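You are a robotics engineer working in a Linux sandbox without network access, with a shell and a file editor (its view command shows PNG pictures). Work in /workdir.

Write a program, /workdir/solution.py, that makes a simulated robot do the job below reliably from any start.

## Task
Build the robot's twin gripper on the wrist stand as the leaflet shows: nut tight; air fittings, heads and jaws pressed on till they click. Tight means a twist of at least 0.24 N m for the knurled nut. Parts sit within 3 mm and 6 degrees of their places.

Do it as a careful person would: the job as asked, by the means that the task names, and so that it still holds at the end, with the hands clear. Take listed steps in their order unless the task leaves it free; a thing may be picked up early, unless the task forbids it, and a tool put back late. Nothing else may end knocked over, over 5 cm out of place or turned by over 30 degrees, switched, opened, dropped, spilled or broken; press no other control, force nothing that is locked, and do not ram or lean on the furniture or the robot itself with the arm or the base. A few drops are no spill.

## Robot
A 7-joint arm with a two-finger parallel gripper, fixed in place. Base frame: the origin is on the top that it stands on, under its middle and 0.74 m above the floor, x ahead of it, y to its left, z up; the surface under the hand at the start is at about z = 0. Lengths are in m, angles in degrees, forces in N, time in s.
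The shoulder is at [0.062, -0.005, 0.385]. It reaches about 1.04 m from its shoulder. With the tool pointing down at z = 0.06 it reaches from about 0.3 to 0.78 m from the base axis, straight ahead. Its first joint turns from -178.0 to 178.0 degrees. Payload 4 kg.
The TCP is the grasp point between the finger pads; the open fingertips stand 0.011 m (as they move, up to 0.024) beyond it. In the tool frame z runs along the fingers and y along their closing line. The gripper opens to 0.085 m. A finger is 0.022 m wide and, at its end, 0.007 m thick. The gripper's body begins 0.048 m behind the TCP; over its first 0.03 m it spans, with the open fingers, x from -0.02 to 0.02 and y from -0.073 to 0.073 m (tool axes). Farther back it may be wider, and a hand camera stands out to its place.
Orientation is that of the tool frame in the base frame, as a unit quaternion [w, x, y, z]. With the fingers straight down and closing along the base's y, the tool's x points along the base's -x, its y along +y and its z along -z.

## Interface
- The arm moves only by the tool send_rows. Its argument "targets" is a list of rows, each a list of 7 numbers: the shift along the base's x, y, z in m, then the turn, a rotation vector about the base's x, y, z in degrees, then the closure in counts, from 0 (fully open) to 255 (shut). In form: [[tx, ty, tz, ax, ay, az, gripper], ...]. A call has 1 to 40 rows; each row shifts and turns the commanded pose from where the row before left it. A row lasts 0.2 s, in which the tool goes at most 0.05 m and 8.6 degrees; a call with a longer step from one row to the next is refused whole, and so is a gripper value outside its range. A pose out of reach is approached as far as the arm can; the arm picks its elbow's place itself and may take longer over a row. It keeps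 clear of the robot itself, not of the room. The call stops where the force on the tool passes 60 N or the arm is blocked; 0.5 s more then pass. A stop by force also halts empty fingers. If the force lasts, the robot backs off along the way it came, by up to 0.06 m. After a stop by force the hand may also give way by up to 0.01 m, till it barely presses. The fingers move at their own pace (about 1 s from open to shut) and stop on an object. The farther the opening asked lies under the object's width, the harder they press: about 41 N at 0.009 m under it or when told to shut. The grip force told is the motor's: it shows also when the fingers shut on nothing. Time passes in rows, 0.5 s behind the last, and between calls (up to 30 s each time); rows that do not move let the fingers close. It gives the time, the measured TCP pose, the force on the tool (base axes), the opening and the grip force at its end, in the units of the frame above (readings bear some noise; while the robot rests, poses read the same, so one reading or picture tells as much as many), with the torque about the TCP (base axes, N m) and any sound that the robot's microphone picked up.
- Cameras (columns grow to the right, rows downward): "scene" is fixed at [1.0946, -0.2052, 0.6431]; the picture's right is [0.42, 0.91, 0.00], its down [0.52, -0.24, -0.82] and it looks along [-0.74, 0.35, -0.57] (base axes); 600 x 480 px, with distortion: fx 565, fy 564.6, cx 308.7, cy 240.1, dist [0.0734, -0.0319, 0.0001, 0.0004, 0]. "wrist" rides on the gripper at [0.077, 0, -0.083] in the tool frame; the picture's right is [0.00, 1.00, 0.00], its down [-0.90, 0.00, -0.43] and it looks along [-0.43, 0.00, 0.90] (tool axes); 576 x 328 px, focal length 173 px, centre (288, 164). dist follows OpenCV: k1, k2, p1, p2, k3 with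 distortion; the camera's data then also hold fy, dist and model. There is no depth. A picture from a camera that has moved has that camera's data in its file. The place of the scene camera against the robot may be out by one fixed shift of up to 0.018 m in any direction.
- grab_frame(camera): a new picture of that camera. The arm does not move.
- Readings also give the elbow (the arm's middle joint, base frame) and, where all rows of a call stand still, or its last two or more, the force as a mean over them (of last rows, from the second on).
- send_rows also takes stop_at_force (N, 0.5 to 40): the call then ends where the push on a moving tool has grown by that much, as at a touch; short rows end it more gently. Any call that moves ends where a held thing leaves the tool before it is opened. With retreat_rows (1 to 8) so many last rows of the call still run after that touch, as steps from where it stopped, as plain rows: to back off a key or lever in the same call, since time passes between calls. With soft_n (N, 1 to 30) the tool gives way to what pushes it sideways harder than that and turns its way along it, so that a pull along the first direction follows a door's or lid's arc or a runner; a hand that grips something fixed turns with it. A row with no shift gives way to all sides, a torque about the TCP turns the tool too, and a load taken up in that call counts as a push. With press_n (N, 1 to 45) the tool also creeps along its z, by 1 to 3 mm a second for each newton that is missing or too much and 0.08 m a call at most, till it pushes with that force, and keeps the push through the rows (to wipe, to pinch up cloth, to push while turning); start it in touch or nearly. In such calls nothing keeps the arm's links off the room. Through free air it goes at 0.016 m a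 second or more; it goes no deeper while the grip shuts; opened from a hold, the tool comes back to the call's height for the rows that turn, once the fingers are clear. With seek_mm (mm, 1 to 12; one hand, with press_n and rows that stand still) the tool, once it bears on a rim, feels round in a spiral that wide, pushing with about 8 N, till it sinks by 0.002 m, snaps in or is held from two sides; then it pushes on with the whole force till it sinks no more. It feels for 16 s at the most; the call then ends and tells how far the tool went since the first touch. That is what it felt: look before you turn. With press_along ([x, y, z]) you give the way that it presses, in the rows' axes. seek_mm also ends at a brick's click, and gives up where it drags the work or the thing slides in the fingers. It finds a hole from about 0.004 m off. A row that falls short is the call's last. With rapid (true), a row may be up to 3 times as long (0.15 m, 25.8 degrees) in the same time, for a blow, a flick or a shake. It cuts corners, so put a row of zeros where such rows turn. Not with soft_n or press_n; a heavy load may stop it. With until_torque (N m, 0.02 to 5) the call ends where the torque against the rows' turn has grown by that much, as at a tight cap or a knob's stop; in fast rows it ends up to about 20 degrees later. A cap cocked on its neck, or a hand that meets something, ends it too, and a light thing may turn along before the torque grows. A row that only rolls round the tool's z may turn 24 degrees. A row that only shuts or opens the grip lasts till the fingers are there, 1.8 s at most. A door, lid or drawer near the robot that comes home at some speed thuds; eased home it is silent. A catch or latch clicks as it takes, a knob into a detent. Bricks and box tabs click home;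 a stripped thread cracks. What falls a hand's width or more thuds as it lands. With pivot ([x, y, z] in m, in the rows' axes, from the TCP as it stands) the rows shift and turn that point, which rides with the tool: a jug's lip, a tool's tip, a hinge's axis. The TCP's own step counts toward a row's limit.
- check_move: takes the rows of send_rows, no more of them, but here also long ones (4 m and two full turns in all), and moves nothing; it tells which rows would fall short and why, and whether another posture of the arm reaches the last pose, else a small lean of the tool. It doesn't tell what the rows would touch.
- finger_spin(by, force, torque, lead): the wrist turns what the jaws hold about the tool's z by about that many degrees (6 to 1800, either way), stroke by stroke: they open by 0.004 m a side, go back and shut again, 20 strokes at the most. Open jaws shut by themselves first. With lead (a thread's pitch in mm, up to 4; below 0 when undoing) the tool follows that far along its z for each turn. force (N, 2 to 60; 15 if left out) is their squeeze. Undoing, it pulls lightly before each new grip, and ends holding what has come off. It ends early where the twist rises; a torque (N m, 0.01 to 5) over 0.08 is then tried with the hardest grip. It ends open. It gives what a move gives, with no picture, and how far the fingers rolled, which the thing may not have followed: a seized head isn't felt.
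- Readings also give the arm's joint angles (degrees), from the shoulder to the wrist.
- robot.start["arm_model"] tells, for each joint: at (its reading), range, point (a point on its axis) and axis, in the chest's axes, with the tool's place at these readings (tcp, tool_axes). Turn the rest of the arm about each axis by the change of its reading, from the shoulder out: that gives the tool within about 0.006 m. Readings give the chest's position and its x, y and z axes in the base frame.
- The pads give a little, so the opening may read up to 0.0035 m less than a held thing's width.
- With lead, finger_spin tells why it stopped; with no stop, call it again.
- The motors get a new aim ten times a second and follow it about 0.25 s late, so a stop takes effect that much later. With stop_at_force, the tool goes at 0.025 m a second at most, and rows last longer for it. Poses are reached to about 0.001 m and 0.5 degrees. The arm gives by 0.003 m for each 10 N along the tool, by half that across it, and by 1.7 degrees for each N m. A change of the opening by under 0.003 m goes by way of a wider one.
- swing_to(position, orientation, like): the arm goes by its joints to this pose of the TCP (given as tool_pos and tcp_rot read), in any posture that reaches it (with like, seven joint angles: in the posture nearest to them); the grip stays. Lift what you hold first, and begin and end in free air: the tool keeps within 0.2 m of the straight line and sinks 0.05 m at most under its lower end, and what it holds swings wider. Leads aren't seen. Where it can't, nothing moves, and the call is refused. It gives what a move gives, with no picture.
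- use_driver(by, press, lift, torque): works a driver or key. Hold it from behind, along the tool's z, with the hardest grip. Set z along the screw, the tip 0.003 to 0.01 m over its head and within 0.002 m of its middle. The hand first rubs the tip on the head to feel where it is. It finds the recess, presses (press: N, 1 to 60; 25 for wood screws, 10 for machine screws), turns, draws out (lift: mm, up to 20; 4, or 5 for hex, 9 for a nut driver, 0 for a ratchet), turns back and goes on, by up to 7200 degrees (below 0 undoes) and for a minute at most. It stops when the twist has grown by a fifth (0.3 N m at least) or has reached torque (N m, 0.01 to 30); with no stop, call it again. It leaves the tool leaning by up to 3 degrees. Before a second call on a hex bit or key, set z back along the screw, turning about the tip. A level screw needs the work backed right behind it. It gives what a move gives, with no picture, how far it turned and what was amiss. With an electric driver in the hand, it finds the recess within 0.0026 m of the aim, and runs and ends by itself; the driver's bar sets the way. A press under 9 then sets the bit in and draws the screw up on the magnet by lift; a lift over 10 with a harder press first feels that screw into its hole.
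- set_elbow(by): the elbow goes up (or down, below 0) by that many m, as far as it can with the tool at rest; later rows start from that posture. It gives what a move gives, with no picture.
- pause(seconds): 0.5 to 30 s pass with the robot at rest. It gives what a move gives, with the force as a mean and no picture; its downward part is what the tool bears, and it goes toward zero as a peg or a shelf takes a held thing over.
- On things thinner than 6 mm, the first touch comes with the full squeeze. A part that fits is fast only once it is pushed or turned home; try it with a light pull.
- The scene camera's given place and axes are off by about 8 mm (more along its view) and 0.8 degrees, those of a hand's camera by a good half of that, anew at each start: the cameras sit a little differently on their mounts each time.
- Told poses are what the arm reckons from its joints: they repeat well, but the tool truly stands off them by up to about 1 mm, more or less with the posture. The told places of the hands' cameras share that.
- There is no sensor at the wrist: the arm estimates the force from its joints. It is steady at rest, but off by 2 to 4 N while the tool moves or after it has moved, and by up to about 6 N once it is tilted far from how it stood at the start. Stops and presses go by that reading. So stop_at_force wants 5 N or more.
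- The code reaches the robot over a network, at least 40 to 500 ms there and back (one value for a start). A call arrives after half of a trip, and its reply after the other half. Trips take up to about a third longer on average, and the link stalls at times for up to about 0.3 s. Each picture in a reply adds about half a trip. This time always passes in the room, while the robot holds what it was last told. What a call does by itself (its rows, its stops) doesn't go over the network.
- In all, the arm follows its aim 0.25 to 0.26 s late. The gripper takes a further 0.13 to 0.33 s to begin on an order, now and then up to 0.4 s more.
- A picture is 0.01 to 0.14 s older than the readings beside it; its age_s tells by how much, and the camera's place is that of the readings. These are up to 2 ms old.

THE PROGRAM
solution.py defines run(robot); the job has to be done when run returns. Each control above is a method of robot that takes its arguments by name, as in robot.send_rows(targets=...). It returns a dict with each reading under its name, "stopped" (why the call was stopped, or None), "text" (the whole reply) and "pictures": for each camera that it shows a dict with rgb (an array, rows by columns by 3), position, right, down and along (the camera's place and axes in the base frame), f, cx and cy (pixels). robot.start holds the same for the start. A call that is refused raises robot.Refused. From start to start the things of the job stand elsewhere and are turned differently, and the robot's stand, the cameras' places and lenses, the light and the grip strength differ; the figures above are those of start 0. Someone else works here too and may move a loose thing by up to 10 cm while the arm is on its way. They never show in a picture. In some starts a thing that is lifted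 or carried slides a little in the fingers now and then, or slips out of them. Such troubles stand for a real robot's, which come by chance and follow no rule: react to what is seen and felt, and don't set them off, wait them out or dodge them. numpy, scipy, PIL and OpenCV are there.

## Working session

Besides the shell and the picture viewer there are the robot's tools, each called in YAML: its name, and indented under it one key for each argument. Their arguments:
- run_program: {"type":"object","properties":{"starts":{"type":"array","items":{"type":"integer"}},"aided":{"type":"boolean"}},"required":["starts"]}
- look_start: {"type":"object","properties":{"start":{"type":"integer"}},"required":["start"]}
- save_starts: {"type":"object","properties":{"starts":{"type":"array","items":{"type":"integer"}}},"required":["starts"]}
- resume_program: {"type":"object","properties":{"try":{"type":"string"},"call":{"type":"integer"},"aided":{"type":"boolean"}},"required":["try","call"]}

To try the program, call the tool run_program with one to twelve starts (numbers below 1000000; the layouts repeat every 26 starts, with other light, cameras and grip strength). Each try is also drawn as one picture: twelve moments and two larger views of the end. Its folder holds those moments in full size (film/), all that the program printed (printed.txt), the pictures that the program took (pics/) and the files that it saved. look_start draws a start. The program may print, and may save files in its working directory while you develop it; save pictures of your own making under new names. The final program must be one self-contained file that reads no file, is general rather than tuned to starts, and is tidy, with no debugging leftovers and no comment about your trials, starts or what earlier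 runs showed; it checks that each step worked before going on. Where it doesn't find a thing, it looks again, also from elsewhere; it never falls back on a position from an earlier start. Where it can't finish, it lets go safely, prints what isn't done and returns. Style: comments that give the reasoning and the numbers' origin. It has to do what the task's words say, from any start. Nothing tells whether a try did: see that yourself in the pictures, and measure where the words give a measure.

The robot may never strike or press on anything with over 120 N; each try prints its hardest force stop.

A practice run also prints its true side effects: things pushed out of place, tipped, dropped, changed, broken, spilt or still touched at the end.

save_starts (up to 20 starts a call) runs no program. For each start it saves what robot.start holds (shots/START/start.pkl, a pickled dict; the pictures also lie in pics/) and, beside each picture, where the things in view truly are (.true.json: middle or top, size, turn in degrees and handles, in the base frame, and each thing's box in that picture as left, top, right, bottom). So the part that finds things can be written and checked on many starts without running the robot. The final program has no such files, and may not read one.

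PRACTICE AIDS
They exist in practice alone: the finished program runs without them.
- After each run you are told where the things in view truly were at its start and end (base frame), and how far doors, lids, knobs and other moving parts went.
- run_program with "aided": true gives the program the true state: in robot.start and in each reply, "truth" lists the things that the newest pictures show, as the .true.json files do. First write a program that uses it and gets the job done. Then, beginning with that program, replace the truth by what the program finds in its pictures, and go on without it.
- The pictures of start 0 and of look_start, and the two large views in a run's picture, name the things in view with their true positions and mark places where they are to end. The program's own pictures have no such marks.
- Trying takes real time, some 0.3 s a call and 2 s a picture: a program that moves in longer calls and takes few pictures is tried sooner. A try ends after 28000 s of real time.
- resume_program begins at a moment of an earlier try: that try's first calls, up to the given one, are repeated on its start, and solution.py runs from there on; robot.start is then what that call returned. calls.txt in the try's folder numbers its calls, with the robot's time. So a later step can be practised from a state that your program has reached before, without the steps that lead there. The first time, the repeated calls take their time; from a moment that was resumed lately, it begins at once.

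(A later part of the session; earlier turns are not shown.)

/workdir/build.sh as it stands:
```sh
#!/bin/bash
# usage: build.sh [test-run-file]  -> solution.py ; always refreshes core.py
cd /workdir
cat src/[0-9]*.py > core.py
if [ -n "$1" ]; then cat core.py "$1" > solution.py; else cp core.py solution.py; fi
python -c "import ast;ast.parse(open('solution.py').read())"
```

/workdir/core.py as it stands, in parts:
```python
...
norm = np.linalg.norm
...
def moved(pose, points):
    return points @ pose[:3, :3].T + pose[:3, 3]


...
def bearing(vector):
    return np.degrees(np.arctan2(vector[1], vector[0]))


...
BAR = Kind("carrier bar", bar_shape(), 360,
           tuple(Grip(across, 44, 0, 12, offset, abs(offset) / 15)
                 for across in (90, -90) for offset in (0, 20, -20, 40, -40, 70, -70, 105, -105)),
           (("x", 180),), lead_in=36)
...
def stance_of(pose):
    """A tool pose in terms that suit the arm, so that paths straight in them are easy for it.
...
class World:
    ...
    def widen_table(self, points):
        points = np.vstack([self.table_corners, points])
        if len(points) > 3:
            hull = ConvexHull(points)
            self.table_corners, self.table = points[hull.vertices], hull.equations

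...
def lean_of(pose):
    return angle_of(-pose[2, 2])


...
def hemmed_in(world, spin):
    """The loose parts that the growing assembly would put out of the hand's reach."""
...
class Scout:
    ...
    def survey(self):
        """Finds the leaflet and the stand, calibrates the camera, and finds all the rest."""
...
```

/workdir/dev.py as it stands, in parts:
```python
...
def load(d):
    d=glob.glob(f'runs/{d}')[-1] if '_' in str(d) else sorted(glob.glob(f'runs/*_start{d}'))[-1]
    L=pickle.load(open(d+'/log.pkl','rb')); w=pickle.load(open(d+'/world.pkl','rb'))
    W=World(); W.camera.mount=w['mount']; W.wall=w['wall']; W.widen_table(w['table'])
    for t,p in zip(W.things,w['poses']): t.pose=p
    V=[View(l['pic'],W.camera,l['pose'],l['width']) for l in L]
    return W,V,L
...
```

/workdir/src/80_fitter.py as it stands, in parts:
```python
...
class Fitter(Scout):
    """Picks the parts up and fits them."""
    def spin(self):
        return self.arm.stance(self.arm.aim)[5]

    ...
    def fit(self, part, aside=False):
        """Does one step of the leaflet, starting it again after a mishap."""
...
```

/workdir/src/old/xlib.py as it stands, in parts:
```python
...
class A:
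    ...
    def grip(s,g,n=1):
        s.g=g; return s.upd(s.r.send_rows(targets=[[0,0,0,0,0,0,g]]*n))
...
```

```bash
cd /workdir; cat src/65_holds.py src/70_scout.py
```

```text
# ------------------------------------------------------------------ grasps

RELEASE = 0.006         # how much wider than a part the fingers open to let it go
STEEPEST = 62           # lean of the tool; beyond it the palm or the camera meets the table


@dataclass
class Hold:
    """A way to have a part in the hand."""
    grip: Grip
    frame: np.ndarray       # the grip's frame in the part's: it closes along y
    tool: np.ndarray        # the tool's pose in the grip's frame
    cost: float

    def body(self, kind, opening=None):
        return Body(opening or self.grip.width * MM, kind.shape, inverse(self.frame @ self.tool))


def lean_of(pose):
    return angle_of(-pose[2, 2])


@lru_cache(maxsize=None)
def place_pads(grip, tilt, floors):
    """The tool's pose in the grip's frame, and how many mm of the axis the pads then cover.

    The tool leans by `tilt` about the closing line. Each floor (a, b, c) keeps the
    fingertips to a x + b z > c, in mm.
    """
    axes = turn("y", tilt) @ POINTING_DOWN
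    across, along = axes[::2, 0], axes[::2, 2]
    tips = np.stack(np.meshgrid(np.arange(-30.0, 31), np.arange(-20.0, 60, 0.5)), -1)
    tips = tips.reshape(-1, 2)
    spare = np.min([tips @ floor[:2] - 11 * abs(across @ floor[:2]) - floor[2]
                    for floor in floors], axis=0)
    tips, spare = tips[spare >= 0], spare[spare >= 0]
    if not len(tips):
        return None, 0
    heights = np.arange(grip.low + 0.5, grip.high)
    offsets = tips[:, None] - heights[:, None] * [0, 1]
    sideways, depth = offsets @ across, offsets @ along
    # A pad is 22 mm wide. Its rim counts less, as the aim may be 2 mm out, and so does its
    # root, where a load makes the fingers curl.
    cover = (np.clip((11 - np.abs(sideways)) / 4, 0, 1) * np.clip(depth / 3, 0, 1)
             * np.clip((28 - depth) / 8, 0, 1)).sum(1)
    best = np.argmax(cover - np.abs(sideways.mean(1)) / 20 + np.minimum(spare, 4) / 3)
    return (shift(tips[best, 0] * MM, 0, tips[best, 1] * MM) @ axes
            @ shift(z=-fingertip(grip.width * MM))), cover[best]


def resting(kind, frame, pitch):
    """The pose of a grip's frame, pitched about its y, when the part rests on the table."""
    pose = turn("y", pitch)
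    return shift(z=-moved(pose @ inverse(frame), kind.shape.corners)[:, 2].min()) @ pose


def holds_for(part, pitch, seat):
    """The holds by which a part can be taken where it is and set down, the easiest first.

    It is to be set down with the grip's frame pitched by `pitch`, on its seat or the table.
    """
    kind, result = part.kind, []
    for twin, grip in itertools.product(kind.twins(reversed_too=True), kind.grips):
        frame = twin @ shift(grip.offset * MM) @ turn("z", grip.across - 90)
        here, there = part.pose @ frame, resting(kind, frame, pitch)
        if abs(here[2, 1]) > 0.2:       # one finger would have to go under it
            continue
        floors = [(0, 1, max(kind.sunk * seat + 2, grip.free_below))] * (pitch == 0)
        for pose in (here, there):
            low = 1.5 - pose[2, 3] / MM + abs(pose[2, 1]) * (grip.width / 2 + 15)
            floors.append((round(pose[2, 0], 2), round(pose[2, 2], 2), round(low, 1)))
        for tilt in range(-180, 180, 5):
            axes = turn("y", tilt) @ POINTING_DOWN
            leans = np.array([lean_of(here @ axes), lean_of(there @ axes)])
            if leans.max() > STEEPEST or (seat and leans[1] > 40):
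                continue
            tool, cover = place_pads(grip, tilt, tuple(floors))
            if cover > 3:
                cost = grip.cost + 8 / cover + ((leans / (40, 20 if seat else 40)) ** 2).sum()
                result.append(Hold(grip, frame, tool, cost))
    return sorted(result, key=lambda hold: hold.cost)


def pose_cost(room, pose, body, wanted_gap, directions=None):
    """How awkward a tool pose is, and the way out of it; infinite where it can't be had."""
    spin = abs(stance_of(pose)[5])
    if spin > SPIN_LIMIT or moved(pose, hand(body.opening).corners)[:, 2].min() < MM:
        return np.inf, None
    way, gap = room.way_out(pose, body, wanted_gap / 3, directions)
    if way is None:
        return np.inf, None
    span = norm(elbow_and_wrist(pose)[1] - SHOULDER)
    strain = max(span - 0.70, 0.29 - span, 0) / 0.02
    return 4 * max(1 - gap / wanted_gap, 0) + (spin / SPIN_LIMIT) ** 4 + strain, way


def best_release(room, kind, hold, goals, spin):
    """The cost and the pose of the best of these poses for a held part, coming from a spin."""
    body = hold.body(kind, hold.grip.width * MM + RELEASE)
    tools = [goal @ hold.frame @ hold.tool for goal, _ in goals]
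    costs = [extra + abs(stance_of(tool)[5] - spin) / 200 for tool, (_, extra) in zip(tools, goals)]
    best = np.inf, None
    for index in np.argsort(costs):
        if costs[index] >= best[0]:
            break
        cost = costs[index] + pose_cost(room, tools[index], body, 0.003, [UP])[0]
        if cost < best[0]:
            best = cost, goals[index][0]
    return best


def table_goals(room, world, kind, frame, pitch):
    """Poses, each with a cost, for a part put down on a free spot with its grip so pitched."""
    rest = resting(kind, frame, pitch) @ inverse(frame)
    rest[:2, 3] -= moved(rest, kind.shape.middle)[:2]
    goals = [(shift(*spot) @ turn("z", yaw) @ rest, rank / 2)
             for rank, spot in enumerate(room.free_spots(world.table, world.stand.pose))
             for yaw in range(0, 360, 20)]
    return [goal for goal in goals if room.gap(goal[0], kind.shape) > 0.012]


def seat_goals(world, part):
    return [(world.stand.pose @ part.seat @ twin, 0) for twin in part.kind.twins()]


@dataclass
class Plan:
    cost: float                     # infinite if there is no way
    hold: Hold = None
    opening: float = None           # on the way in
    way_in: np.ndarray = None       # from the part back to where the hand comes from
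    pitch: float = None             # how the grip's frame is to be pitched at the end
    to_seat: bool = None


def plan_grasp(world, part, spin, aside=False):
    """The best way to take a part: straight to its seat, or else first to a better place.

    With `aside` it is only to be put on a free spot.
    """
    kind, best = part.kind, Plan(np.inf)
    with_it, without = Room(world), Room(world, part)
    # A detour by the table costs 6. From upside down it takes two, the first onto its side.
    upside_down = part.pose[2, 2] < -0.5 and not kind.reversible
    ends = ((0, 0), (6, 0), (12, 90), (12, -90))[int(aside):4 if upside_down else 2]
    for detour, pitch in ends:
        releases = {}
        for hold in holds_for(part, pitch, seat=not detour):
            pose = part.pose @ hold.frame @ hold.tool
            cost = detour + hold.cost + abs(stance_of(pose)[5] - spin) / 400 + sum(
                4 for tried in part.tries if norm(step_between(tried, pose)[1]) < 20)
            # All twins of a hold end alike, so the release is worked out once for them.
            key = hold.grip, hold.tool.round(4).tobytes()
            if cost + releases.get(key, 0) >= best.cost:
                continue
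            # The fingers come in 8 mm from the part on either side, or 4 mm in a tight spot.
            options = []
            for spare, wanted_gap, extra in ((0.016, 0.006, 0), (0.008, 0.005, 1)):
                opening = min(hold.grip.width * MM + spare, FULL_OPENING)
                awkward, way = pose_cost(with_it, pose, Body(opening), wanted_gap)
                options.append((cost + awkward + extra, opening, way))
                if awkward < 2:
                    break
            cost, opening, way = min(options, key=lambda option: option[0])
            if cost >= best.cost:
                continue
            if key not in releases:
                goals = (table_goals(without, world, kind, hold.frame, pitch) if detour
                         else seat_goals(world, part))
                releases[key] = best_release(without, kind, hold, goals, 0)[0]
            if cost + releases[key] < best.cost and without.way_out(pose, hold.body(kind))[0]:
                back = (way[-1] - way[0])[:3, 3]
                best = Plan(cost + releases[key], hold, opening, back / norm(back), pitch,
                            not detour)
    return best


def hemmed_in(world, spin):
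    """The loose parts that the growing assembly would put out of the hand's reach."""
    future, result = copy.copy(world), []
    future.things = [copy.copy(thing) for thing in world.things]
    for part, twin in zip(world.parts, future.things[-len(world.parts):]):
        if (part.pose is not None and not part.seated and part.base is not STAND
                and norm(part.middle - world.stand.middle) < 0.32):
            # It is worth a detour of its own only if that saves a worse one.
            later = plan_grasp(future, twin, spin).cost
            if later > 8 and later > plan_grasp(world, part, spin, aside=True).cost + 2:
                result.append(part)
        twin.pose = world.stand.pose @ part.seat
    return result


# ------------------------------------------------------ moving and looking

class Scout:
    """Takes the hand about the table without touching anything, and finds things."""

    def __init__(self, robot):
        self.robot = robot
        self.arm, self.world = Arm(robot), World()
        self.held, self.in_hand = None, None        # a part, and its pose in the tool frame

    def body(self):
        if self.held:
            return Body(self.arm.opening, self.held.kind.shape, self.in_hand)
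        return Body(self.arm.opening)

    def room(self):
        return Room(self.world, self.held)

    def view(self):
        picture = self.robot.grab_frame(camera="wrist")["pictures"]["wrist"]
        if self.held:
            self.held.pose = self.arm.pose @ self.in_hand
        return View(picture, self.world.camera, self.arm.pose, self.arm.opening)

    def look(self):
        view = self.view()
        self.world.add_view(view)
        return view

    def check_hold(self):
        """Notices when the part has left the fingers, which then shut on nothing."""
        if self.held and self.arm.opening < 0.006:
            part, self.held = self.held, None
            part.pose = self.arm.pose @ self.in_hand
            self.world.forget(part)
            raise Trouble(f"the {part.kind.name} slipped out of the fingers")

    def glide(self, poses):
        """Goes along poses in free air: at 0.2 m/s, or 0.12 m/s with a part in the hand."""
        stride, swing = (0.024, 6) if self.held else (0.04, 8)
        # After each 50 degrees or so that the tool has turned, the elbow is raised again.
        stances = np.array([stance_of(pose)[3:] for pose in [self.arm.aim] + poses])
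        turned = np.cumsum(np.abs(wrapped(np.diff(stances, axis=0))) @ [2, 0, 1])
        legs = np.minimum(turned / (turned[-1] + 1e-6), 0.999) * np.ceil(turned[-1] / 60) // 1
        for leg in np.unique(legs):
            stopped = self.arm.move([pose for pose, its in zip(poses, legs) if its == leg],
                                    stride, swing)
            self.check_hold()
            if stopped:
                raise Trouble(f"the arm was stopped on its way: {stopped}")
            self.arm.trust_readings()
            self.arm.raise_elbow()
            self.check_hold()

    def way_out(self, room, body):
        here = self.arm.aim
        # The hand may be touching something now; then it only has to get no deeper.
        least = min(room.gap(here, hand(body.opening)) - MM, 0.002)
        return (room.way_out(here, body, least, [UP, -here[:3, 2], -here[:3, 2] * [1, 1, 0.3]])[0]
                or [here, nudged(here, UP * max(room.lift(here, body), 0))])

    def travel(self, goal, direction=None):
        """Takes the tool to a pose: out into the open, over all things, and in again.

        If a direction is given, the hand comes in from there.
        """
        room, body = self.room(), self.body()
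        way_out = self.way_out(room, body)
        way_in = room.way_out(goal, body, MM, None if direction is None else [direction])[0]
        route = way_in and room.route(self.arm.stance(way_out[-1]), stance_of(way_in[-1]), body)
        if not route:
            raise Trouble("there is no free way to where the hand has to go")
        self.glide(way_out + route + way_in[::-1])

    def survey(self):
        """Finds the leaflet and the stand, calibrates the camera, and finds all the rest."""
        world = self.world
        self.arm.raise_elbow()
        for heading in self.safe_headings():
            spins = np.array([135, 45, -45, -135]) * np.sign(self.arm.stance(self.arm.aim)[5] + 0.1)
            for spin in spins:
                start = self.arm.stance(self.arm.aim)
                # At this height the fingertips clear the leaflet, the tallest thing, by 50 mm.
                goal = np.array([heading, 0.42, 0.33, 0, 0, spin])
                self.glide([pose_of(start + (goal - start) * share)
                            for share in np.linspace(0, 1, 30)])
                self.look()
            world.recognise([world.leaflet])
            world.recognise([world.stand])
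            if world.leaflet.pose is not None and world.stand.pose is not None:
                break
        else:
            raise Trouble("the leaflet or the wrist stand is nowhere to be seen")
        world.place_wall()
        self.calibrate(spins[::-1])
        world.place_wall()
        world.recognise(world.missing())
        self.search(world.missing())

    def safe_headings(self):
        """Headings that keep the hand deep inside the table, and so far from the wall."""
        pictures = self.robot.start["pictures"]
        scene = pictures["scene"]
        pose = shift(*scene["position"])
        pose[:3, :3] = np.transpose([scene["right"], scene["down"], scene["along"]])
        bare = colour_bins(cv2.GaussianBlur(scene["rgb"].astype(np.float32), (0, 0), 1))[2]
        self.world.add_view(View(pictures["wrist"], self.world.camera, self.arm.pose,
                                 self.arm.opening))
        # The scene camera's place is a few cm out, which is good enough for this alone.
        table = ConvexHull(np.vstack([self.world.table_corners, table_points(
            bare, scene["f"], np.array([scene["cx"], scene["cy"]]), pose)])).equations
        best = max(range(-120, 121, 3),
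                   key=lambda heading: inside(table, pose_of([heading, 0.42, 0, 0, 0, 0])[:3, 3]))
        return best, best - 15, best + 15

    def calibrate(self, spins):
        """Looks at the stand from four sides, close up, to learn where the camera truly is."""
        world = self.world
        world.calibrate(world.views, (8, 6, 4, 3, 2))
        close = []
        room, body = self.room(), self.body()
        stance = stance_of(shift(*world.stand.pose[:2, 3], 0.145) @ POINTING_DOWN)
        for spin, side in zip(spins, (1, -1, -1, 1)):
            # Seen now to the left and now to the right, it also shows how the camera is rolled.
            # With the TCP 30 mm past it, it is halfway up the picture.
            poses = [pose_of(np.append(stance[:5], spin)) @ shift(-0.03, side * aside)
                     for aside in (0.13, -0.13, 0.08, -0.08, 0.04, -0.04, 0)]
            self.travel(next((pose for pose in poses if room.lift(pose, body) <= 0
                              and pose_cost(room, pose, body, 0.015)[0] < 2), poses[-1]))
            close.append(self.look())
        world.calibrate(world.views, (6, 4, 3, 2))
        world.orient_stand(close)
        share = world.calibrate(world.views, (3, 2, 1.5, 1.5))
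        DEBUG("calibrated", share)
        if share < 0.6:
            raise Trouble("the wrist stand doesn't look as it should")

    def search(self, things, fallen=False, looks=12):
        """Looks from place after place until these things are found, or the looks are spent."""
        world = self.world
        for count in range(looks):
            things = [thing for thing in things if thing.pose is None]
            if not things:
                return
            self.travel(self.next_viewpoint(things))
            self.look()
            world.recognise(world.missing(), fallen or count >= 3)

    def next_viewpoint(self, things):
        """The tool pose that shows the most of what is still worth a look, for the least way."""
        world, room, here = self.world, self.room(), self.arm.stance(self.arm.aim)
        points, interest = world.unexplored(things)
        sample = world.views[-1] if world.views else self.look()

        def merit(stance, hidden):
            gain = interest @ world.clarity(sample.imagined_at(pose_of(stance)), points, hidden)
            return gain / (1 + np.abs(stance - here) @ [1 / 100, 1, 0, 0, 1 / 100, 1 / 300])

        # Near the robot the tool leans inward to look under the plate, and far off outward.
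        stances = [np.array([heading, distance, height, 0, lean, spin])
                   for heading in range(-135, 136, 15) for spin in range(-135, 136, 45)
                   for distance, height, lean in ((0.36, 0.12, 25), (0.3, 0.16, 0), (0.42, 0.16, 0),
                                                  (0.54, 0.16, 0), (0.66, 0.16, 0), (0.66, 0.16, -35))
                   if inside(world.table, pose_of([heading, distance, 0, 0, lean, 0])[:3, 3]) > 0]
        stances.sort(key=lambda stance: -merit(stance, hidden=False))
        body = self.body()
        free = (stance for stance in stances
                if room.reaches(pose_of(stance)) and room.lift(pose_of(stance), body) <= 0
                and room.gap(pose_of(stance), hand(body.opening)) > 0.015)
        for stance in sorted(itertools.islice(free, 30), key=lambda one: -merit(one, hidden=True)):
            if room.route(here, stance, body):
                return pose_of(stance)
        raise Trouble("there is no free place to look from")
```

```bash
cd /workdir; cat src/80_fitter.py src/t_survey.py dev.py t5.py t3.py tools.py
```

```text
# ------------------------------------------------------------------- the job

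LOOK_OFF = 0.06         # the last look at a part is taken from this far before the grasp
HOVER = 0.012           # and that at its seat from this far above the first touch


class Fitter(Scout):
    """Picks the parts up and fits them."""

    def spin(self):
        return self.arm.stance(self.arm.aim)[5]

    def take(self, part, aside=False):
        """Finds a part, grasps it, and returns the plan that the grasp was made by."""
        arm, world = self.arm, self.world
        for _ in range(5):
            if part.pose is None:
                self.back_off()
                arm.set_opening(FULL_OPENING)
                self.search([part], fallen=True)
            if part.pose is None:
                raise Trouble(f"the {part.kind.name} is nowhere to be seen")
            plan, planned_at = plan_grasp(world, part, self.spin(), aside), part.pose
            if plan.hold is None:
                raise Trouble(f"there is no way to grasp the {part.kind.name} where it is")
            relative = plan.hold.frame @ plan.hold.tool
            arm.set_opening(plan.opening)
            self.travel(nudged(part.pose @ relative, plan.way_in * LOOK_OFF), plan.way_in)
            world.confirm(part, self.look())
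            DEBUG("confirm", part, planned_at, plan)
            if part.pose is not None:
                offset, rotation = step_between(planned_at @ relative, part.pose @ relative)
                if norm(offset) < 0.005 and norm(rotation) < 6:
                    self.close_on(part, plan)
                    return plan
        raise Trouble(f"the {part.kind.name} doesn't stay where it is seen")

    def close_on(self, part, plan):
        arm, hold = self.arm, plan.hold
        grasp = part.pose @ hold.frame @ hold.tool
        arm.move([nudged(grasp, plan.way_in * LOOK_OFF * 0.8)], 0.01)
        stopped = arm.move([grasp], 0.005, stop_at_force=10)
        if not stopped:
            arm.set_opening(0)
        DEBUG("closed", part, stopped)
        # The pads give, so the opening reads up to 3.5 mm less than the width.
        if stopped or not -4 < arm.opening / MM - hold.grip.width < 2.5:
            part.tries.append(grasp)
            self.let_go(plan.opening)
            self.world.forget(part)
            raise Trouble(f"the grasp on the {part.kind.name} failed")
        # The pads centre the part and square it; in their own plane it stays as it stood.
        seen = inverse(arm.pose) @ part.pose @ hold.frame
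        frame = inverse(hold.tool)
        frame = turn("y", bearing(frame[::2, 2]) - bearing(seen[::2, 2])) @ frame
        frame[:3, 3] = seen[:3, 3] * [1, 0, 1]
        self.held, self.in_hand = part, frame @ inverse(hold.frame)
        self.world.views = []

    def back_off(self):
        """Takes the hand straight out into the open."""
        self.glide(self.way_out(self.room(), self.body()))

    def let_go(self, opening):
        if self.held:
            self.held.pose, self.held = self.arm.pose @ self.in_hand, None
        self.arm.set_opening(opening)
        self.back_off()

    def refit_held(self, view):
        """Sees whether the part has slid or turned between the pads."""
        part, before = self.held, self.in_hand
        down = -self.arm.pose[2, :3] * [1, 0, 1]
        down /= norm(down)
        pads = shift(z=fingertip(view.opening) - 0.01)

        def in_hand(x):
            slide = down * x[0] + np.cross(down, [0, 1, 0]) * x[1]
            return shift(*slide) @ pads @ turn("y", x[2]) @ inverse(pads) @ before

        back = inverse(self.world.camera.mount)
        sighting = Sighting(view, part.kind.shape, lambda x: back @ in_hand(x), [])
        unknowns, share = fit_edges([sighting], (0.004, 0.001, 2), (8, 5, 3, 2, 1.5))
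        DEBUG("held", part, unknowns, share)
        self.in_hand = in_hand(unknowns)
        part.pose = self.arm.pose @ self.in_hand

    def seat_seen(self, part, view):
        """The part's seat, measured in this view on what it goes onto.

        Taken from the posture in which the part goes in, this cancels the arm's own errors.
        """
        world = self.world
        base = next(thing for thing in world.things if thing.kind is part.base)
        seat = world.stand.pose @ part.seat

        def motion(x):
            return seat @ shift(*x[:3]) @ turn("z", x[3]) @ inverse(seat)

        sightings = world.sightings(base, [view], lambda x: motion(x) @ base.pose)
        unknowns, share = fit_edges(sightings, (0.0015, 0.0015, 0.0007, 0.7), (4, 2.5, 1.5))
        DEBUG("seat", part, unknowns, share)
        return motion(unknowns) @ seat

    def hold_now(self, plan):
        frame = plan.hold.frame
        return Hold(plan.hold.grip, frame, inverse(self.in_hand @ frame), 0)

    def set_down(self, part, plan):
        """Puts the held part on a free spot, to be taken better from there."""
        room, hold = self.room(), self.hold_now(plan)
        goals = table_goals(room, self.world, part.kind, hold.frame, plan.pitch)
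        goal = best_release(room, part.kind, hold, goals, self.spin())[1]
        if goal is None:
            raise Trouble(f"there is no place to put the {part.kind.name} down")
        self.travel(nudged(goal @ inverse(self.in_hand), UP * 0.02), UP)
        self.refit_held(self.view())
        tool = goal @ inverse(self.in_hand)
        self.arm.move([nudged(tool, UP * 0.008)], 0.006)
        self.arm.move([nudged(tool, UP * -0.002)], 0.002, stop_at_force=6)
        self.check_hold()
        self.let_go(hold.grip.width * MM + RELEASE)
        part.pose = goal

    def line_up(self, part, plan):
        """Brings the held part just above its seat. Returns the tool's pose with it seated."""
        goal = best_release(self.room(), part.kind, self.hold_now(plan),
                            seat_goals(self.world, part), self.spin())[1]
        if goal is None:
            raise Trouble(f"the {part.kind.name} can't be fitted as it is held")
        twin = inverse(self.world.stand.pose @ part.seat) @ goal
        above = UP * (part.kind.lead_in * MM + HOVER)
        self.travel(nudged(goal @ inverse(self.in_hand), above), UP)
        for _ in range(3):
            view = self.view()
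            self.refit_held(view)
            tool = self.seat_seen(part, view) @ twin @ inverse(self.in_hand)
            offset, rotation = step_between(self.arm.pose, nudged(tool, above))
            if norm(offset) < 0.003 and norm(rotation) < 1.5:
                break
            self.arm.move([nudged(tool, above)], 0.006, 3)
            self.check_hold()
        return tool

    def push_home(self, part, tool):
        """Lowers the held part into its seat by feel. Returns whether it got there."""
        arm, kind = self.arm, part.kind
        arm.sounds = ""

        def is_home():
            self.check_hold()
            DEBUG("push", part, tool)
            if kind.clicks:
                return arm.sounds.rfind("snap") > arm.sounds.rfind("pop")
            return (arm.pose - tool)[2, 3] < 0.0025

        arm.move([nudged(tool, UP * (kind.lead_in + 4) * MM)], 0.004)
        for force in (8, 12, 16):
            arm.move([nudged(tool, UP * -0.003)], 0.002, stop_at_force=force)
            if is_home():
                return True
            # A chamfer pushes the hand toward the hole.
            tool = nudged(tool, (arm.pose - arm.aim)[:3, 3] * [1.5, 1.5, 0])
            arm.move([nudged(tool, UP * ((arm.pose - tool)[2, 3] + 0.002))], 0.002)
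        arm.follow([arm.aim] * 10, press_n=12, seek_mm=4, press_along=[0, 0, -1])
        arm.aim = arm.pose
        DEBUG("text", arm.text)
        return is_home()

    def insert(self, part, plan):
        for _ in range(3):
            tool = self.line_up(part, plan)
            if self.push_home(part, tool):
                self.let_go(plan.hold.grip.width * MM + RELEASE)
                part.pose, part.seated = self.world.stand.pose @ part.seat, True
                return
            self.arm.move([nudged(self.arm.aim, UP * (part.kind.lead_in * MM + HOVER))], 0.004)
            self.check_hold()
        raise Trouble(f"the {part.kind.name} won't go into its seat")

    def height_over_seat(self, part):
        """Measures in a new picture how far a fitted part stands above its seat."""
        view, pose = self.view(), part.pose
        fits = [fit_edges(self.world.sightings(part, [view],
                                               lambda x: nudged(pose, x + UP * raised)),
                          (0.0007, 0.0007, 0.002), (3, 2, 1.5)) + (raised,)
                for raised in np.arange(0, part.kind.lead_in + 5, 4) * MM]
        unknowns, share, raised = max(fits, key=lambda fit: fit[1])
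        DEBUG("height", part, unknowns + UP * raised, share)
        return unknowns[2] + raised

    def tighten(self, nut):
        """Runs the nut down its thread with the fingers, till it is tight."""
        arm = self.arm
        grip = NUT.grips[0]
        # The fingertips start level with the knurl's lower edge, and follow it down.
        hold = Hold(grip, np.eye(4), shift(z=grip.low * MM + fingertip(grip.width * MM))
                    @ POINTING_DOWN, 0)
        arm.set_opening(grip.width * MM + 0.016)
        goal = best_release(self.room(), NUT, hold, seat_goals(self.world, nut), 0)[1]
        self.travel(nudged(goal @ hold.tool, UP * 0.04), UP)
        twin = inverse(self.world.stand.pose @ nut.seat) @ goal
        tool = self.seat_seen(nut, self.view()) @ twin @ hold.tool
        arm.move([nudged(tool, UP * 0.02), tool], 0.005, stop_at_force=10)
        for _ in range(6):
            arm.note(self.robot.finger_spin(by=1800, force=15, torque=NUT_TORQUE, lead=NUT_PITCH))
            arm.aim = arm.pose
            DEBUG("text", arm.text)
            if "torque asked" in arm.text:
                break
        else:
            raise Trouble("the nut doesn't get tight")
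        nut.pose = nudged(nut.pose, UP * -NUT_TRAVEL)
        self.let_go(grip.width * MM + 0.016)

    def fit(self, part, aside=False):
        """Does one step of the leaflet, starting it again after a mishap."""
        for _ in range(8):
            try:
                plan = self.take(part, aside)
                if not plan.to_seat:
                    self.set_down(part, plan)
                    if aside:
                        return
                    continue
                self.insert(part, plan)
                if part.kind is NUT:
                    self.tighten(part)
                self.height_over_seat(part)
                return
            except Trouble as trouble:
                print(f"Trying again: {trouble}.")
                if self.held:
                    self.set_down(part, plan)
        raise Trouble(f"the {part.kind.name} couldn't be fitted")


import pickle, time
def run(robot):
    LOG=[]; T=[]
    global DEBUG
    def DEBUG(*a):
        if isinstance(a[0],str): print(*a)
    class S(Scout):
        def view(self):
            r=robot.grab_frame(camera="wrist")
            LOG.append(dict(pic=r['pictures']['wrist'],pose=self.arm.pose,width=self.arm.opening,q=self.arm.joints,truth=r.get('truth')))
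            return View(r['pictures']['wrist'], self.world.camera, self.arm.pose, self.arm.opening)
    s=S(robot)
    try: s.survey()
    except Trouble as e: print('TROUBLE',e)
    finally:
        W=s.world
        pickle.dump(LOG,open('log.pkl','wb'))
        pickle.dump(dict(mount=W.camera.mount,poses=[t.pose for t in W.things],table=W.table_corners,wall=W.wall),open('world.pkl','wb'))
        print(len(LOG),'views, missing',[t.kind.name for t in W.missing()],'cpu',round(time.process_time()))
from tools import *
import core
from core import *
import glob,time
KINDS={k.name:k for k in vars(core).values() if isinstance(k,Kind)}
def tpose(t): return shift(t['centre'][0],t['centre'][1],t['foot_top_z'][0])@turn('z',t['yaw'])
def truths(L):
    out=[]
    for l in L:
        for t in l['truth'] or []:
            if not any(o['name']==t['name'] and norm(np.array(o['centre'])-t['centre'])<0.004 for o in out): out.append(t)
    return out
def error(kind,pose,T):
    ts=[t for t in T if t['name']==kind.name]
    if not ts: return None
    m=moved(pose,kind.shape.middle); t=min(ts,key=lambda t:norm(t['centre']-m))
    p=kind.period; return ((m-t['centre'])[:2]*1000).round(1).tolist(), (0 if p==15 else round(float((bearing(pose[:,0])-t['yaw']+p/2)%p-p/2),1))
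def overlay(view,items,scale=2,gamma=.6):
    im=Image.fromarray(((view.image/255.).clip(0,1)**gamma*255).astype('u1'));im=im.resize((im.width*scale,im.height*scale),Image.BICUBIC);D=ImageDraw.Draw(im)
    for i,(sh,T) in enumerate(items):
        s=Sighting(view,sh,lambda x:inverse(view.pose)@T,[o for j,o in enumerate(items) if j!=i])
        k=s.edge_points(None)
        for u in (view.pixels(moved(s.place(0),sh.edges[k]))+.5)*scale: D.point([u[0],u[1]],fill=(255,0,0))
    return im
def load(d):
    d=glob.glob(f'runs/{d}')[-1] if '_' in str(d) else sorted(glob.glob(f'runs/*_start{d}'))[-1]
    L=pickle.load(open(d+'/log.pkl','rb')); w=pickle.load(open(d+'/world.pkl','rb'))
    W=World(); W.camera.mount=w['mount']; W.wall=w['wall']; W.widen_table(w['table'])
    for t,p in zip(W.things,w['poses']): t.pose=p
    V=[View(l['pic'],W.camera,l['pose'],l['width']) for l in L]
    return W,V,L
def around(view,items,p,half=60,scale=3):
    u=view.pixels(moved(inverse(view.pose),np.array(p)))
    im=overlay(view,items,scale); return im.crop([int(scale*x) for x in (u[0]-half,u[1]-half,u[0]+half,u[1]+half)])
from dev import *
import sys
# offline grasp planning on the surveyed maps
for n in sys.argv[1:]:
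    W,V,L=load(n); T=truths(L); out=[]; t0=time.time()
    for th in W.missing():
        for t in T:
            if t['name']==th.kind.name and th.pose is None and all(norm(k.middle-t['centre'])>.012 for k in W.known()): th.pose=tpose(t)
    H=hemmed_in(W,0); out.append(f'[{time.time()-t0:.0f}s] ASIDE '+str([(p.kind.name,p.pose[:2,3].round(2).tolist(),round(plan_grasp(W,p,0,True).cost)) for p in H])); t0=time.time()
    for p in H: p.pose=shift(*Room(W,p).free_spots(W.table,W.stand.pose)[0]) 
    for p in W.parts:
        if p.pose is not None:
            pl=plan_grasp(W,p,0)
            if pl.hold is None: out.append(f'!!{p.kind.name}{p.pose[:2,3].round(2)}')
            elif pl.cost>5.5: G=p.pose@pl.hold.frame@pl.hold.tool; out.append(f"{p.kind.name}{p.pose[:2,3].round(2)} c{pl.cost:.1f} lean{lean_of(G):.0f} {'' if pl.to_seat else 'REGRASP'} off{pl.hold.grip.offset} w{pl.hold.grip.width}")
        p.pose=W.stand.pose@p.seat; p.seated=True
    print(n,round(time.time()-t0,1),'s;','; '.join(out))
from dev import *
import sys
for n in sys.argv[1:]:
    W0,V,L=load(n); T=truths(L); W=World(); V=[View(l['pic'],W.camera,l['pose'],l['width']) for l in L]
    zs=[round(v.tool[2,3],2) for v in V]; k=next(i for i,z in enumerate(zs) if z<.3)
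    for v in V[:k]: W.add_view(v)
    W.recognise([W.leaflet]); W.recognise([W.stand])
    if W.leaflet.pose is None or W.stand.pose is None: print(n,'no leaflet/stand'); continue
    W.calibrate(W.views,(8,6,4,3,2))
    for v in V[k:k+4]: W.add_view(v)
    W.calibrate(W.views,(6,4,3,2)); W.orient_stand(V[k:k+4]); sh=W.calibrate(W.views,(3,2,1.5,1.5))
    W.place_wall()
    W.recognise(W.missing()); m0=len(W.missing())
    for v in V[k+4:]:
        b=W.missing(); W.add_view(v); [print('  forgot',t.kind.name,t.last_seen,V.index(v)) for t in W.missing() if t not in b]; W.recognise(W.missing())
    E=[(t.kind.name,error(t.kind,t.pose,T)) for t in W.known()]; E=[e for e in E if e[1]]
    print(n,k,round(sh,2),'stand',(W.stand.pose[:2,3]*1000).round(1),round(bearing(W.stand.pose[:,0]),1),m0,[t.kind.name for t in W.missing()],'med',np.median([norm(e[1][0]) for e in E]).round(1),[e for e in E if norm(e[1][0])>6 or abs(e[1][1])>6])
    pickle.dump(dict(mount=W.camera.mount,poses=[t.pose for t in W.things],table=W.table_corners,wall=W.wall),open(sorted(glob.glob(f'runs/*_start{n}'))[-1]+'/world.pkl','wb'))
import numpy as np, pickle, cv2
from PIL import Image, ImageDraw
np.set_printoptions(precision=4,suppress=True,linewidth=200)
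def proj(w,P):
    X=(np.atleast_2d(P)-w['position'])@np.array([w['right'],w['down'],w['along']]).T
    return np.c_[w['f']*X[:,0]/X[:,2]+w['cx'],w['f']*X[:,1]/X[:,2]+w['cy']]
def crop(rgb,uv,half,s,gain=None):
    im=Image.fromarray(rgb).crop((int(uv[0])-half,int(uv[1])-half,int(uv[0])+half,int(uv[1])+half)).resize((2*half*s,2*half*s),Image.BICUBIC)
    if gain: im=Image.fromarray(np.clip((np.asarray(im)/255.)**gain*255,0,255).astype(np.uint8))
    return im
def sheet(ims,cols,out,labels=None):
    ims=[Image.fromarray(i) if isinstance(i,np.ndarray) else i for i in ims]
    w=max(i.width for i in ims);h=max(i.height for i in ims)
    W=Image.new('RGB',(w*cols,h*((len(ims)+cols-1)//cols)))
    for j,im in enumerate(ims):
        W.paste(im,(j%cols*w,j//cols*h))
        if labels: ImageDraw.Draw(W).text((j%cols*w+3,j//cols*h+2),str(labels[j]),fill=(255,255,0))
    W.save(out)
```

```bash
cd /workdir
cat > src/90_run.py <<'E'
    def build(self):
        self.survey()
        self.assemble()

    def assemble(self):
        for part in self.world.parts:
            if part.seated:
                continue
            DEBUG("step", part)
            if part.kind is BAR:
                for other in hemmed_in(self.world, self.spin()):
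                    self.fit(other, aside=True)
            self.fit(part)


def run(robot):
    Fitter(robot).build()
E
python - <<'E'
import re
s=open('/workdir/src/80_fitter.py').read()
open('/workdir/src/80_fitter.py','w').write(s.rstrip('\n')+'\n\n')
E
cat > src/t_full.py <<'E'


import pickle, time, os, traceback, json
def run(robot):
    cfg=json.load(open('/workdir/cfg.json'))
    LOG=[]; st=dict(calls=0,t=0,truth=None); out=open('log.txt','w',buffering=1)
    np.set_printoptions(precision=1,suppress=True,linewidth=200)
    def say(*a): print(f"[{st['calls']} {st['t']:.0f}s]",*a,file=out)
    class R:
        start=robot.start; Refused=robot.Refused
        def __getattr__(s,name):
            def f(**k):
                r=getattr(robot,name)(**k); st['calls']+=1; st['t']=r.get('t',st['t'])
                if name=='grab_frame': st['truth']=r.get('truth')
                if r.get('stopped') or r.get('heard'): say('  *',name,{a:b for a,b in k.items() if a!='targets'},r.get('stopped'),r.get('heard'))
                return r
            return f
    def terr(part,pose=None):
        pose=part.pose if pose is None else pose
        ts=[t for t in st['truth'] or [] if t['name']==part.kind.name]
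        if not ts or pose is None: return None
        m=moved(pose,part.kind.shape.middle); t=min(ts,key=lambda t:norm(t['centre']-m)); p=part.kind.period
        return (m-t['centre'])*1000, (0 if p==15 else round(float((bearing(pose[:,0])-t['yaw']+p/2)%p-p/2),1))
    def save(name):
        W=s.world
        pickle.dump(dict(mount=W.camera.mount,poses=[t.pose for t in W.things],seated=[t.seated for t in W.things],table=W.table_corners,wall=W.wall,closure=s.arm.closure,aim=s.arm.aim,calls=st['calls']),open(name,'wb'))
    global DEBUG
    def DEBUG(tag,*a):
        if not isinstance(tag,str): return
        arm=s.arm
        if tag=='step':
            save(f"ck_{st['calls']}.pkl"); say('STEP',a[0].kind.name,'cpu',round(time.process_time()))
            if a[0].kind.name==cfg.get('until'): raise KeyboardInterrupt
        elif tag=='confirm':
            part,was,plan=a; G=was@plan.hold.frame@plan.hold.tool
            say('confirm v%d'%(len(LOG)-1),part.kind.name,was[:3,3]*1000,'moved',None if part.pose is None else (part.pose-was)[:3,3]*1000,'err',terr(part),f'cost {plan.cost:.1f} lean {lean_of(G):.0f} spin {stance_of(G)[5]:.0f} seat {plan.to_seat} w{plan.hold.grip.width} off{plan.hold.grip.offset}')
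        elif tag=='closed': say('closed',round(arm.opening*1000,1),a[1],'F',arm.force)
        elif tag=='held': say('held v%d'%(len(LOG)-1),a[1]*[1000,1000,1],round(a[2],2),'err before',terr(a[0]))
        elif tag=='seat': say('seat v%d'%(len(LOG)-1),a[1]*[1000,1000,1000,1],round(a[2],2),'held err',terr(a[0]))
        elif tag=='push': say('push',(arm.pose-a[1])[:3,3]*1000,'aim',(arm.aim-a[1])[:3,3]*1000,'F',arm.force,arm.sounds,round(arm.opening*1000,1))
        elif tag=='height': say('height v%d'%(len(LOG)-1),a[1]*1000,round(a[2],2),'err',terr(a[0]))
        elif tag=='text': say('text',a[0][:700].replace('\n',' | '))
        else: say(tag,*a)
    class F(Fitter):
        def view(self):
            v=Fitter.view(self)
            LOG.append(dict(pic=last['pic'],pose=self.arm.pose,width=self.arm.opening,q=self.arm.joints,truth=st['truth'],call=st['calls'],poses=[t.pose for t in self.world.things],in_hand=self.in_hand if self.held else None,held=self.world.things.index(self.held) if self.held else None,mount=self.world.camera.mount))
            return v
    last={}
    class R2(R):
        def grab_frame(s_,**k):
            r=R.__getattr__(s_,'grab_frame')(**k); last['pic']=r['pictures'][k['camera']]; return r
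    import builtins
    global print
    print=lambda *a,**k: builtins.print(*a,**k) if 'file' in k else (say('PRINT',*a),builtins.print(*a))
    s=F(R2())
    try:
        if cfg.get('resume'):
            c=pickle.load(open(cfg['resume'],'rb')); W=s.world
            W.camera.mount=c['mount']; W.wall=c['wall']; W.widen_table(c['table']); s.arm.closure=c['closure']; s.arm.aim=c['aim']; st['calls']=c['calls']
            for t,p,q in zip(W.things,c['poses'],c['seated']): t.pose=p; t.seated=q
            s.assemble()
        else: s.build()
        say('DONE')
    except KeyboardInterrupt: say('UNTIL')
    except Exception as e: say('FAIL',traceback.format_exc()); builtins.print('FAIL',repr(e))
    finally:
        pickle.dump(LOG,open('log.pkl','wb')); save('world.pkl')
        builtins.print('calls',st['calls'],'t',round(st['t']),'cpu',round(time.process_time()),'seated',sum(p.seated for p in s.world.parts))
E
echo '{}' > cfg.json; ./build.sh src/t_full.py
```

```text
(no output)
```

run_program:
  starts: [144,145,146,147]
  aided: true

```text
start 144: the program ran to its end; ended at 1148 s after 577 calls; force stops 0; side effects: none; picture: runs/016_start144/film.png
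truly, at the start (base frame, m): thick dowel middle [0.448, 0.398, 0.016], turned -167.0 degrees; thin dowel middle [0.163, 0.241, 0.016], turned 93.0 degrees; carrier bar middle [0.658, 0.445, 0.011], turned -133.0 degrees; thick washer middle [0.4, 0.127, 0.005], turned 76.0 degrees; knurled nut middle [0.253, 0.237, 0.011], turned -56.0 degrees; air fitting middle [0.257, 0.306, 0.019], turned 144.0 degrees; air fitting middle [0.124, 0.442, 0.019], turned 143.0 degrees; blue gripper head middle [0.467, 0.224, 0.028], turned -143.0 degrees; black vee jaw middle [0.527, 0.487, 0.022], turned -98.0 degrees; black vee jaw middle [0.655, 0.529, 0.022], turned -78.0 degrees; orange gripper head middle [0.163, 0.125, 0.028], turned 57.0 degrees; white vee jaw middle [0.23, 0.446, 0.022], turned -88.0 degrees; white vee jaw middle [0.314, -0.085, 0.022], turned -166.0 degrees; leaflet middle [0.645, 0.157, 0.133], turned -134.0 degrees; dowel holder middle [0.269, 0.057, 0.008], turned -135.0 degrees
truly, at the end (base frame, m): carrier bar middle [0.386, 0.322, 0.071], turned -135.0 degrees; thick washer middle [0.386, 0.322, 0.077], turned 107.0 degrees; knurled nut middle [0.385, 0.322, 0.093], turned -68.0 degrees; air fitting middle [0.306, 0.242, 0.081], turned 130.0 degrees; air fitting middle [0.465, 0.403, 0.081], turned 107.0 degrees; blue gripper head middle [0.434, 0.371, 0.1], turned -135.0 degrees; black vee jaw middle [0.454, 0.352, 0.138], turned -135.0 degrees; black vee jaw middle [0.414, 0.391, 0.138], turned -135.0 degrees; orange gripper head middle [0.229, 0.461, 0.028], turned 75.0 degrees; white vee jaw middle [0.256, 0.453, 0.067], turned -106.0 degrees; white vee jaw middle [0.202, 0.468, 0.066], turned -105.0 degrees; dowel holder middle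 [0.269, 0.057, 0.008], turned -135.0 degrees
Trying again: the grasp on the air fitting failed.
Trying again: the white vee jaw won't go into its seat.
Trying again: the white vee jaw is nowhere to be seen.
Trying again: the white vee jaw is nowhere to be seen.
Trying again: the white vee jaw is nowhere to be seen.
Trying again: the white vee jaw is nowhere to be seen.
Trying again: the white vee jaw is nowhere to be seen.
Trying again: there is no way to grasp the white vee jaw where it is.
Trying again: there is no way to grasp the white vee jaw where it is.
FAIL Trouble("the white vee jaw couldn't be fitted")
calls 577 t 1148 cpu 155 seated 12

start 145: the program ran to its end; ended at 721 s after 417 calls; force stops 0; side effects: none; picture: runs/016_start145/film.png
truly, at the start (base frame, m): thick dowel middle [0.533, 0.192, 0.016], turned 44.0 degrees; thin dowel middle [0.603, 0.179, 0.016], turned 100.0 degrees; carrier bar middle [0.025, 0.462, 0.011], turned 78.0 degrees; thick washer middle [0.532, 0.035, 0.005], turned -10.0 degrees; knurled nut middle [0.352, 0.119, 0.011], turned 152.0 degrees; air fitting middle [0.471, 0.243, 0.019], turned -19.0 degrees; air fitting middle [0.538, 0.416, 0.019], turned 86.0 degrees; blue gripper head middle [0.427, 0.364, 0.028], turned 126.0 degrees; black vee jaw middle [0.274, 0.238, 0.022], turned -143.0 degrees; black vee jaw middle [0.04, 0.3, 0.022], turned 16.0 degrees; orange gripper head middle [0.872, 0.178, 0.028], turned -19.0 degrees; white vee jaw middle [0.567, 0.279, 0.022], turned 119.0 degrees; white vee jaw middle [0.664, 0.433, 0.022], turned 61.0 degrees; leaflet middle [0.382, 0.547, 0.133], turned 3.0 degrees
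truly, at the end (base frame, m): thick dowel middle [0.369, 0.245, 0.063], turned 44.0 degrees; thin dowel middle [0.431, 0.245, 0.063], turned 115.0 degrees; carrier bar middle [0.025, 0.462, 0.011], turned 78.0 degrees; thick washer middle [0.532, 0.035, 0.005], turned -10.0 degrees; knurled nut middle [0.352, 0.119, 0.011], turned 152.0 degrees; air fitting middle [0.471, 0.243, 0.019], turned -19.0 degrees; air fitting middle [0.538, 0.416, 0.019], turned 86.0 degrees; blue gripper head middle [0.427, 0.364, 0.028], turned 126.0 degrees; black vee jaw middle [0.274, 0.238, 0.022], turned -143.0 degrees; black vee jaw middle [0.04, 0.3, 0.022], turned 16.0 degrees; orange gripper head middle [0.872, 0.178, 0.028], turned -19.0 degrees; white vee jaw middle [0.567, 0.279, 0.022], turned 119.0 degrees; white vee jaw middle [0.664, 0.433, 0.022], turned 61.0 degrees; dowel holder middle [0.67, 0.35, 0.008], turned 0.0 degrees; leaflet middle [0.382, 0.547, 0.133], turned 3.0 degrees
Trying again: the air fitting doesn't stay where it is seen.
Trying again: the air fitting doesn't stay where it is seen.
Trying again: the air fitting doesn't stay where it is seen.
Trying again: the air fitting doesn't stay where it is seen.
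Trying again: the air fitting doesn't stay where it is seen.
Trying again: the air fitting doesn't stay where it is seen.
Trying again: the air fitting doesn't stay where it is seen.
Trying again: the air fitting doesn't stay where it is seen.
FAIL Trouble("the air fitting couldn't be fitted")
calls 417 t 721 cpu 89 seated 2

start 146: the program ran to its end; ended at 134 s after 69 calls; force stops 0; side effects: none; picture: runs/016_start146/film.png
truly, at the start (base frame, m): thick dowel middle [0.503, 0.339, 0.016], turned -23.0 degrees; thin dowel middle [0.339, -0.139, 0.016], turned -132.0 degrees; carrier bar middle [0.759, 0.504, 0.011], turned -111.0 degrees; thick washer middle [0.545, 0.069, 0.005], turned -168.0 degrees; knurled nut middle [0.644, 0.349, 0.011], turned -97.0 degrees; air fitting middle [0.435, -0.072, 0.019], turned -128.0 degrees; air fitting middle [0.356, 0.124, 0.019], turned 40.0 degrees; blue gripper head middle [0.597, 0.398, 0.028], turned 129.0 degrees; black vee jaw middle [0.571, 0.321, 0.022], turned -26.0 degrees; black vee jaw middle [0.567, 0.511, 0.022], turned 66.0 degrees; orange gripper head middle [0.378, 0.295, 0.028], turned 70.0 degrees; white vee jaw middle [0.367, 0.189, 0.022], turned 145.0 degrees; white vee jaw middle [0.526, -0.032, 0.022], turned 36.0 degrees
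truly, at the end (base frame, m): thick dowel middle [0.549, 0.273, 0.063], turned -39.0 degrees; thin dowel middle [0.505, 0.229, 0.063], turned -87.0 degrees; carrier bar middle [0.759, 0.504, 0.011], turned -111.0 degrees; thick washer middle [0.545, 0.069, 0.005], turned -168.0 degrees; knurled nut middle [0.644, 0.349, 0.011], turned -97.0 degrees; air fitting middle [0.356, 0.124, 0.019], turned 40.0 degrees; blue gripper head middle [0.597, 0.398, 0.028], turned 129.0 degrees; black vee jaw middle [0.486, 0.381, 0.014], turned -148.0 degrees; black vee jaw middle [0.567, 0.511, 0.022], turned 66.0 degrees; orange gripper head middle [0.378, 0.295, 0.028], turned 70.0 degrees; white vee jaw middle [0.367, 0.189, 0.022], turned 145.0 degrees; white vee jaw middle [0.526, -0.032, 0.022], turned 36.0 degrees; dowel holder middle [0.41, -0.014, 0.008], turned -135.0 degrees
Trying again: the black vee jaw slipped out of the fingers.
Trying again: there is no way to grasp the black vee jaw where it is.
Trying again: there is no way to grasp the black vee jaw where it is.
Trying again: there is no way to grasp the black vee jaw where it is.
Trying again: there is no way to grasp the black vee jaw where it is.
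Trying again: there is no way to grasp the black vee jaw where it is.
Trying again: there is no way to grasp the black vee jaw where it is.
Trying again: there is no way to grasp the black vee jaw where it is.
FAIL Trouble("the black vee jaw couldn't be fitted")
calls 69 t 134 cpu 25 seated 2

start 147: the program ran to its end; ended at 306 s after 167 calls; force stops 0; side effects: none; picture: runs/016_start147/film.png
truly, at the start (base frame, m): thick dowel middle [0.196, -0.493, 0.016], turned 76.0 degrees; thin dowel middle [0.069, -0.669, 0.016], turned 119.0 degrees; carrier bar middle [0.235, -0.15, 0.011], turned -89.0 degrees; thick washer middle [0.02, -0.448, 0.005], turned 16.0 degrees; knurled nut middle [0.281, -0.381, 0.011], turned 63.0 degrees; air fitting middle [0.127, -0.645, 0.019], turned 98.0 degrees; air fitting middle [0.045, -0.521, 0.019], turned 76.0 degrees; blue gripper head middle [0.27, -0.483, 0.028], turned 105.0 degrees; black vee jaw middle [-0.034, -0.4, 0.022], turned -137.0 degrees; black vee jaw middle [0.005, -0.267, 0.022], turned 58.0 degrees; orange gripper head middle [0.16, -0.779, 0.028], turned 34.0 degrees; white vee jaw middle [0.091, -0.505, 0.022], turned -13.0 degrees; white vee jaw middle [0.171, -0.568, 0.022], turned -120.0 degrees; dowel holder middle [0.25, -0.67, 0.008], turned -90.0 degrees; leaflet middle [0.453, -0.383, 0.133], turned -93.0 degrees
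truly, at the end (base frame, m): thick dowel middle [0.145, -0.369, 0.063], turned 76.0 degrees; thin dowel middle [0.134, -0.473, 0.012], turned 175.0 degrees; carrier bar middle [0.235, -0.15, 0.011], turned -89.0 degrees; thick washer middle [0.02, -0.448, 0.005], turned 16.0 degrees; knurled nut middle [0.281, -0.381, 0.011], turned 63.0 degrees; air fitting middle [0.127, -0.645, 0.019], turned 98.0 degrees; air fitting middle [0.045, -0.521, 0.019], turned 76.0 degrees; blue gripper head middle [0.27, -0.483, 0.028], turned 105.0 degrees; black vee jaw middle [-0.034, -0.4, 0.022], turned -137.0 degrees; black vee jaw middle [0.005, -0.267, 0.022], turned 58.0 degrees; orange gripper head middle [0.16, -0.779, 0.028], turned 34.0 degrees; white vee jaw middle [0.091, -0.505, 0.022], turned -13.0 degrees; white vee jaw middle [0.171, -0.568, 0.022], turned -120.0 degrees; dowel holder middle [0.25, -0.67, 0.008], turned -90.0 degrees; leaflet middle [0.453, -0.383, 0.133], turned -93.0 degrees
Trying again: the thin dowel slipped out of the fingers.
Trying again: the thin dowel is nowhere to be seen.
Trying again: the thin dowel is nowhere to be seen.
Trying again: there is no way to grasp the thin dowel where it is.
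Trying again: there is no way to grasp the thin dowel where it is.
Trying again: there is no way to grasp the thin dowel where it is.
Trying again: there is no way to grasp the thin dowel where it is.
Trying again: there is no way to grasp the thin dowel where it is.
FAIL Trouble("the thin dowel couldn't be fitted")
calls 167 t 306 cpu 67 seated 1
```

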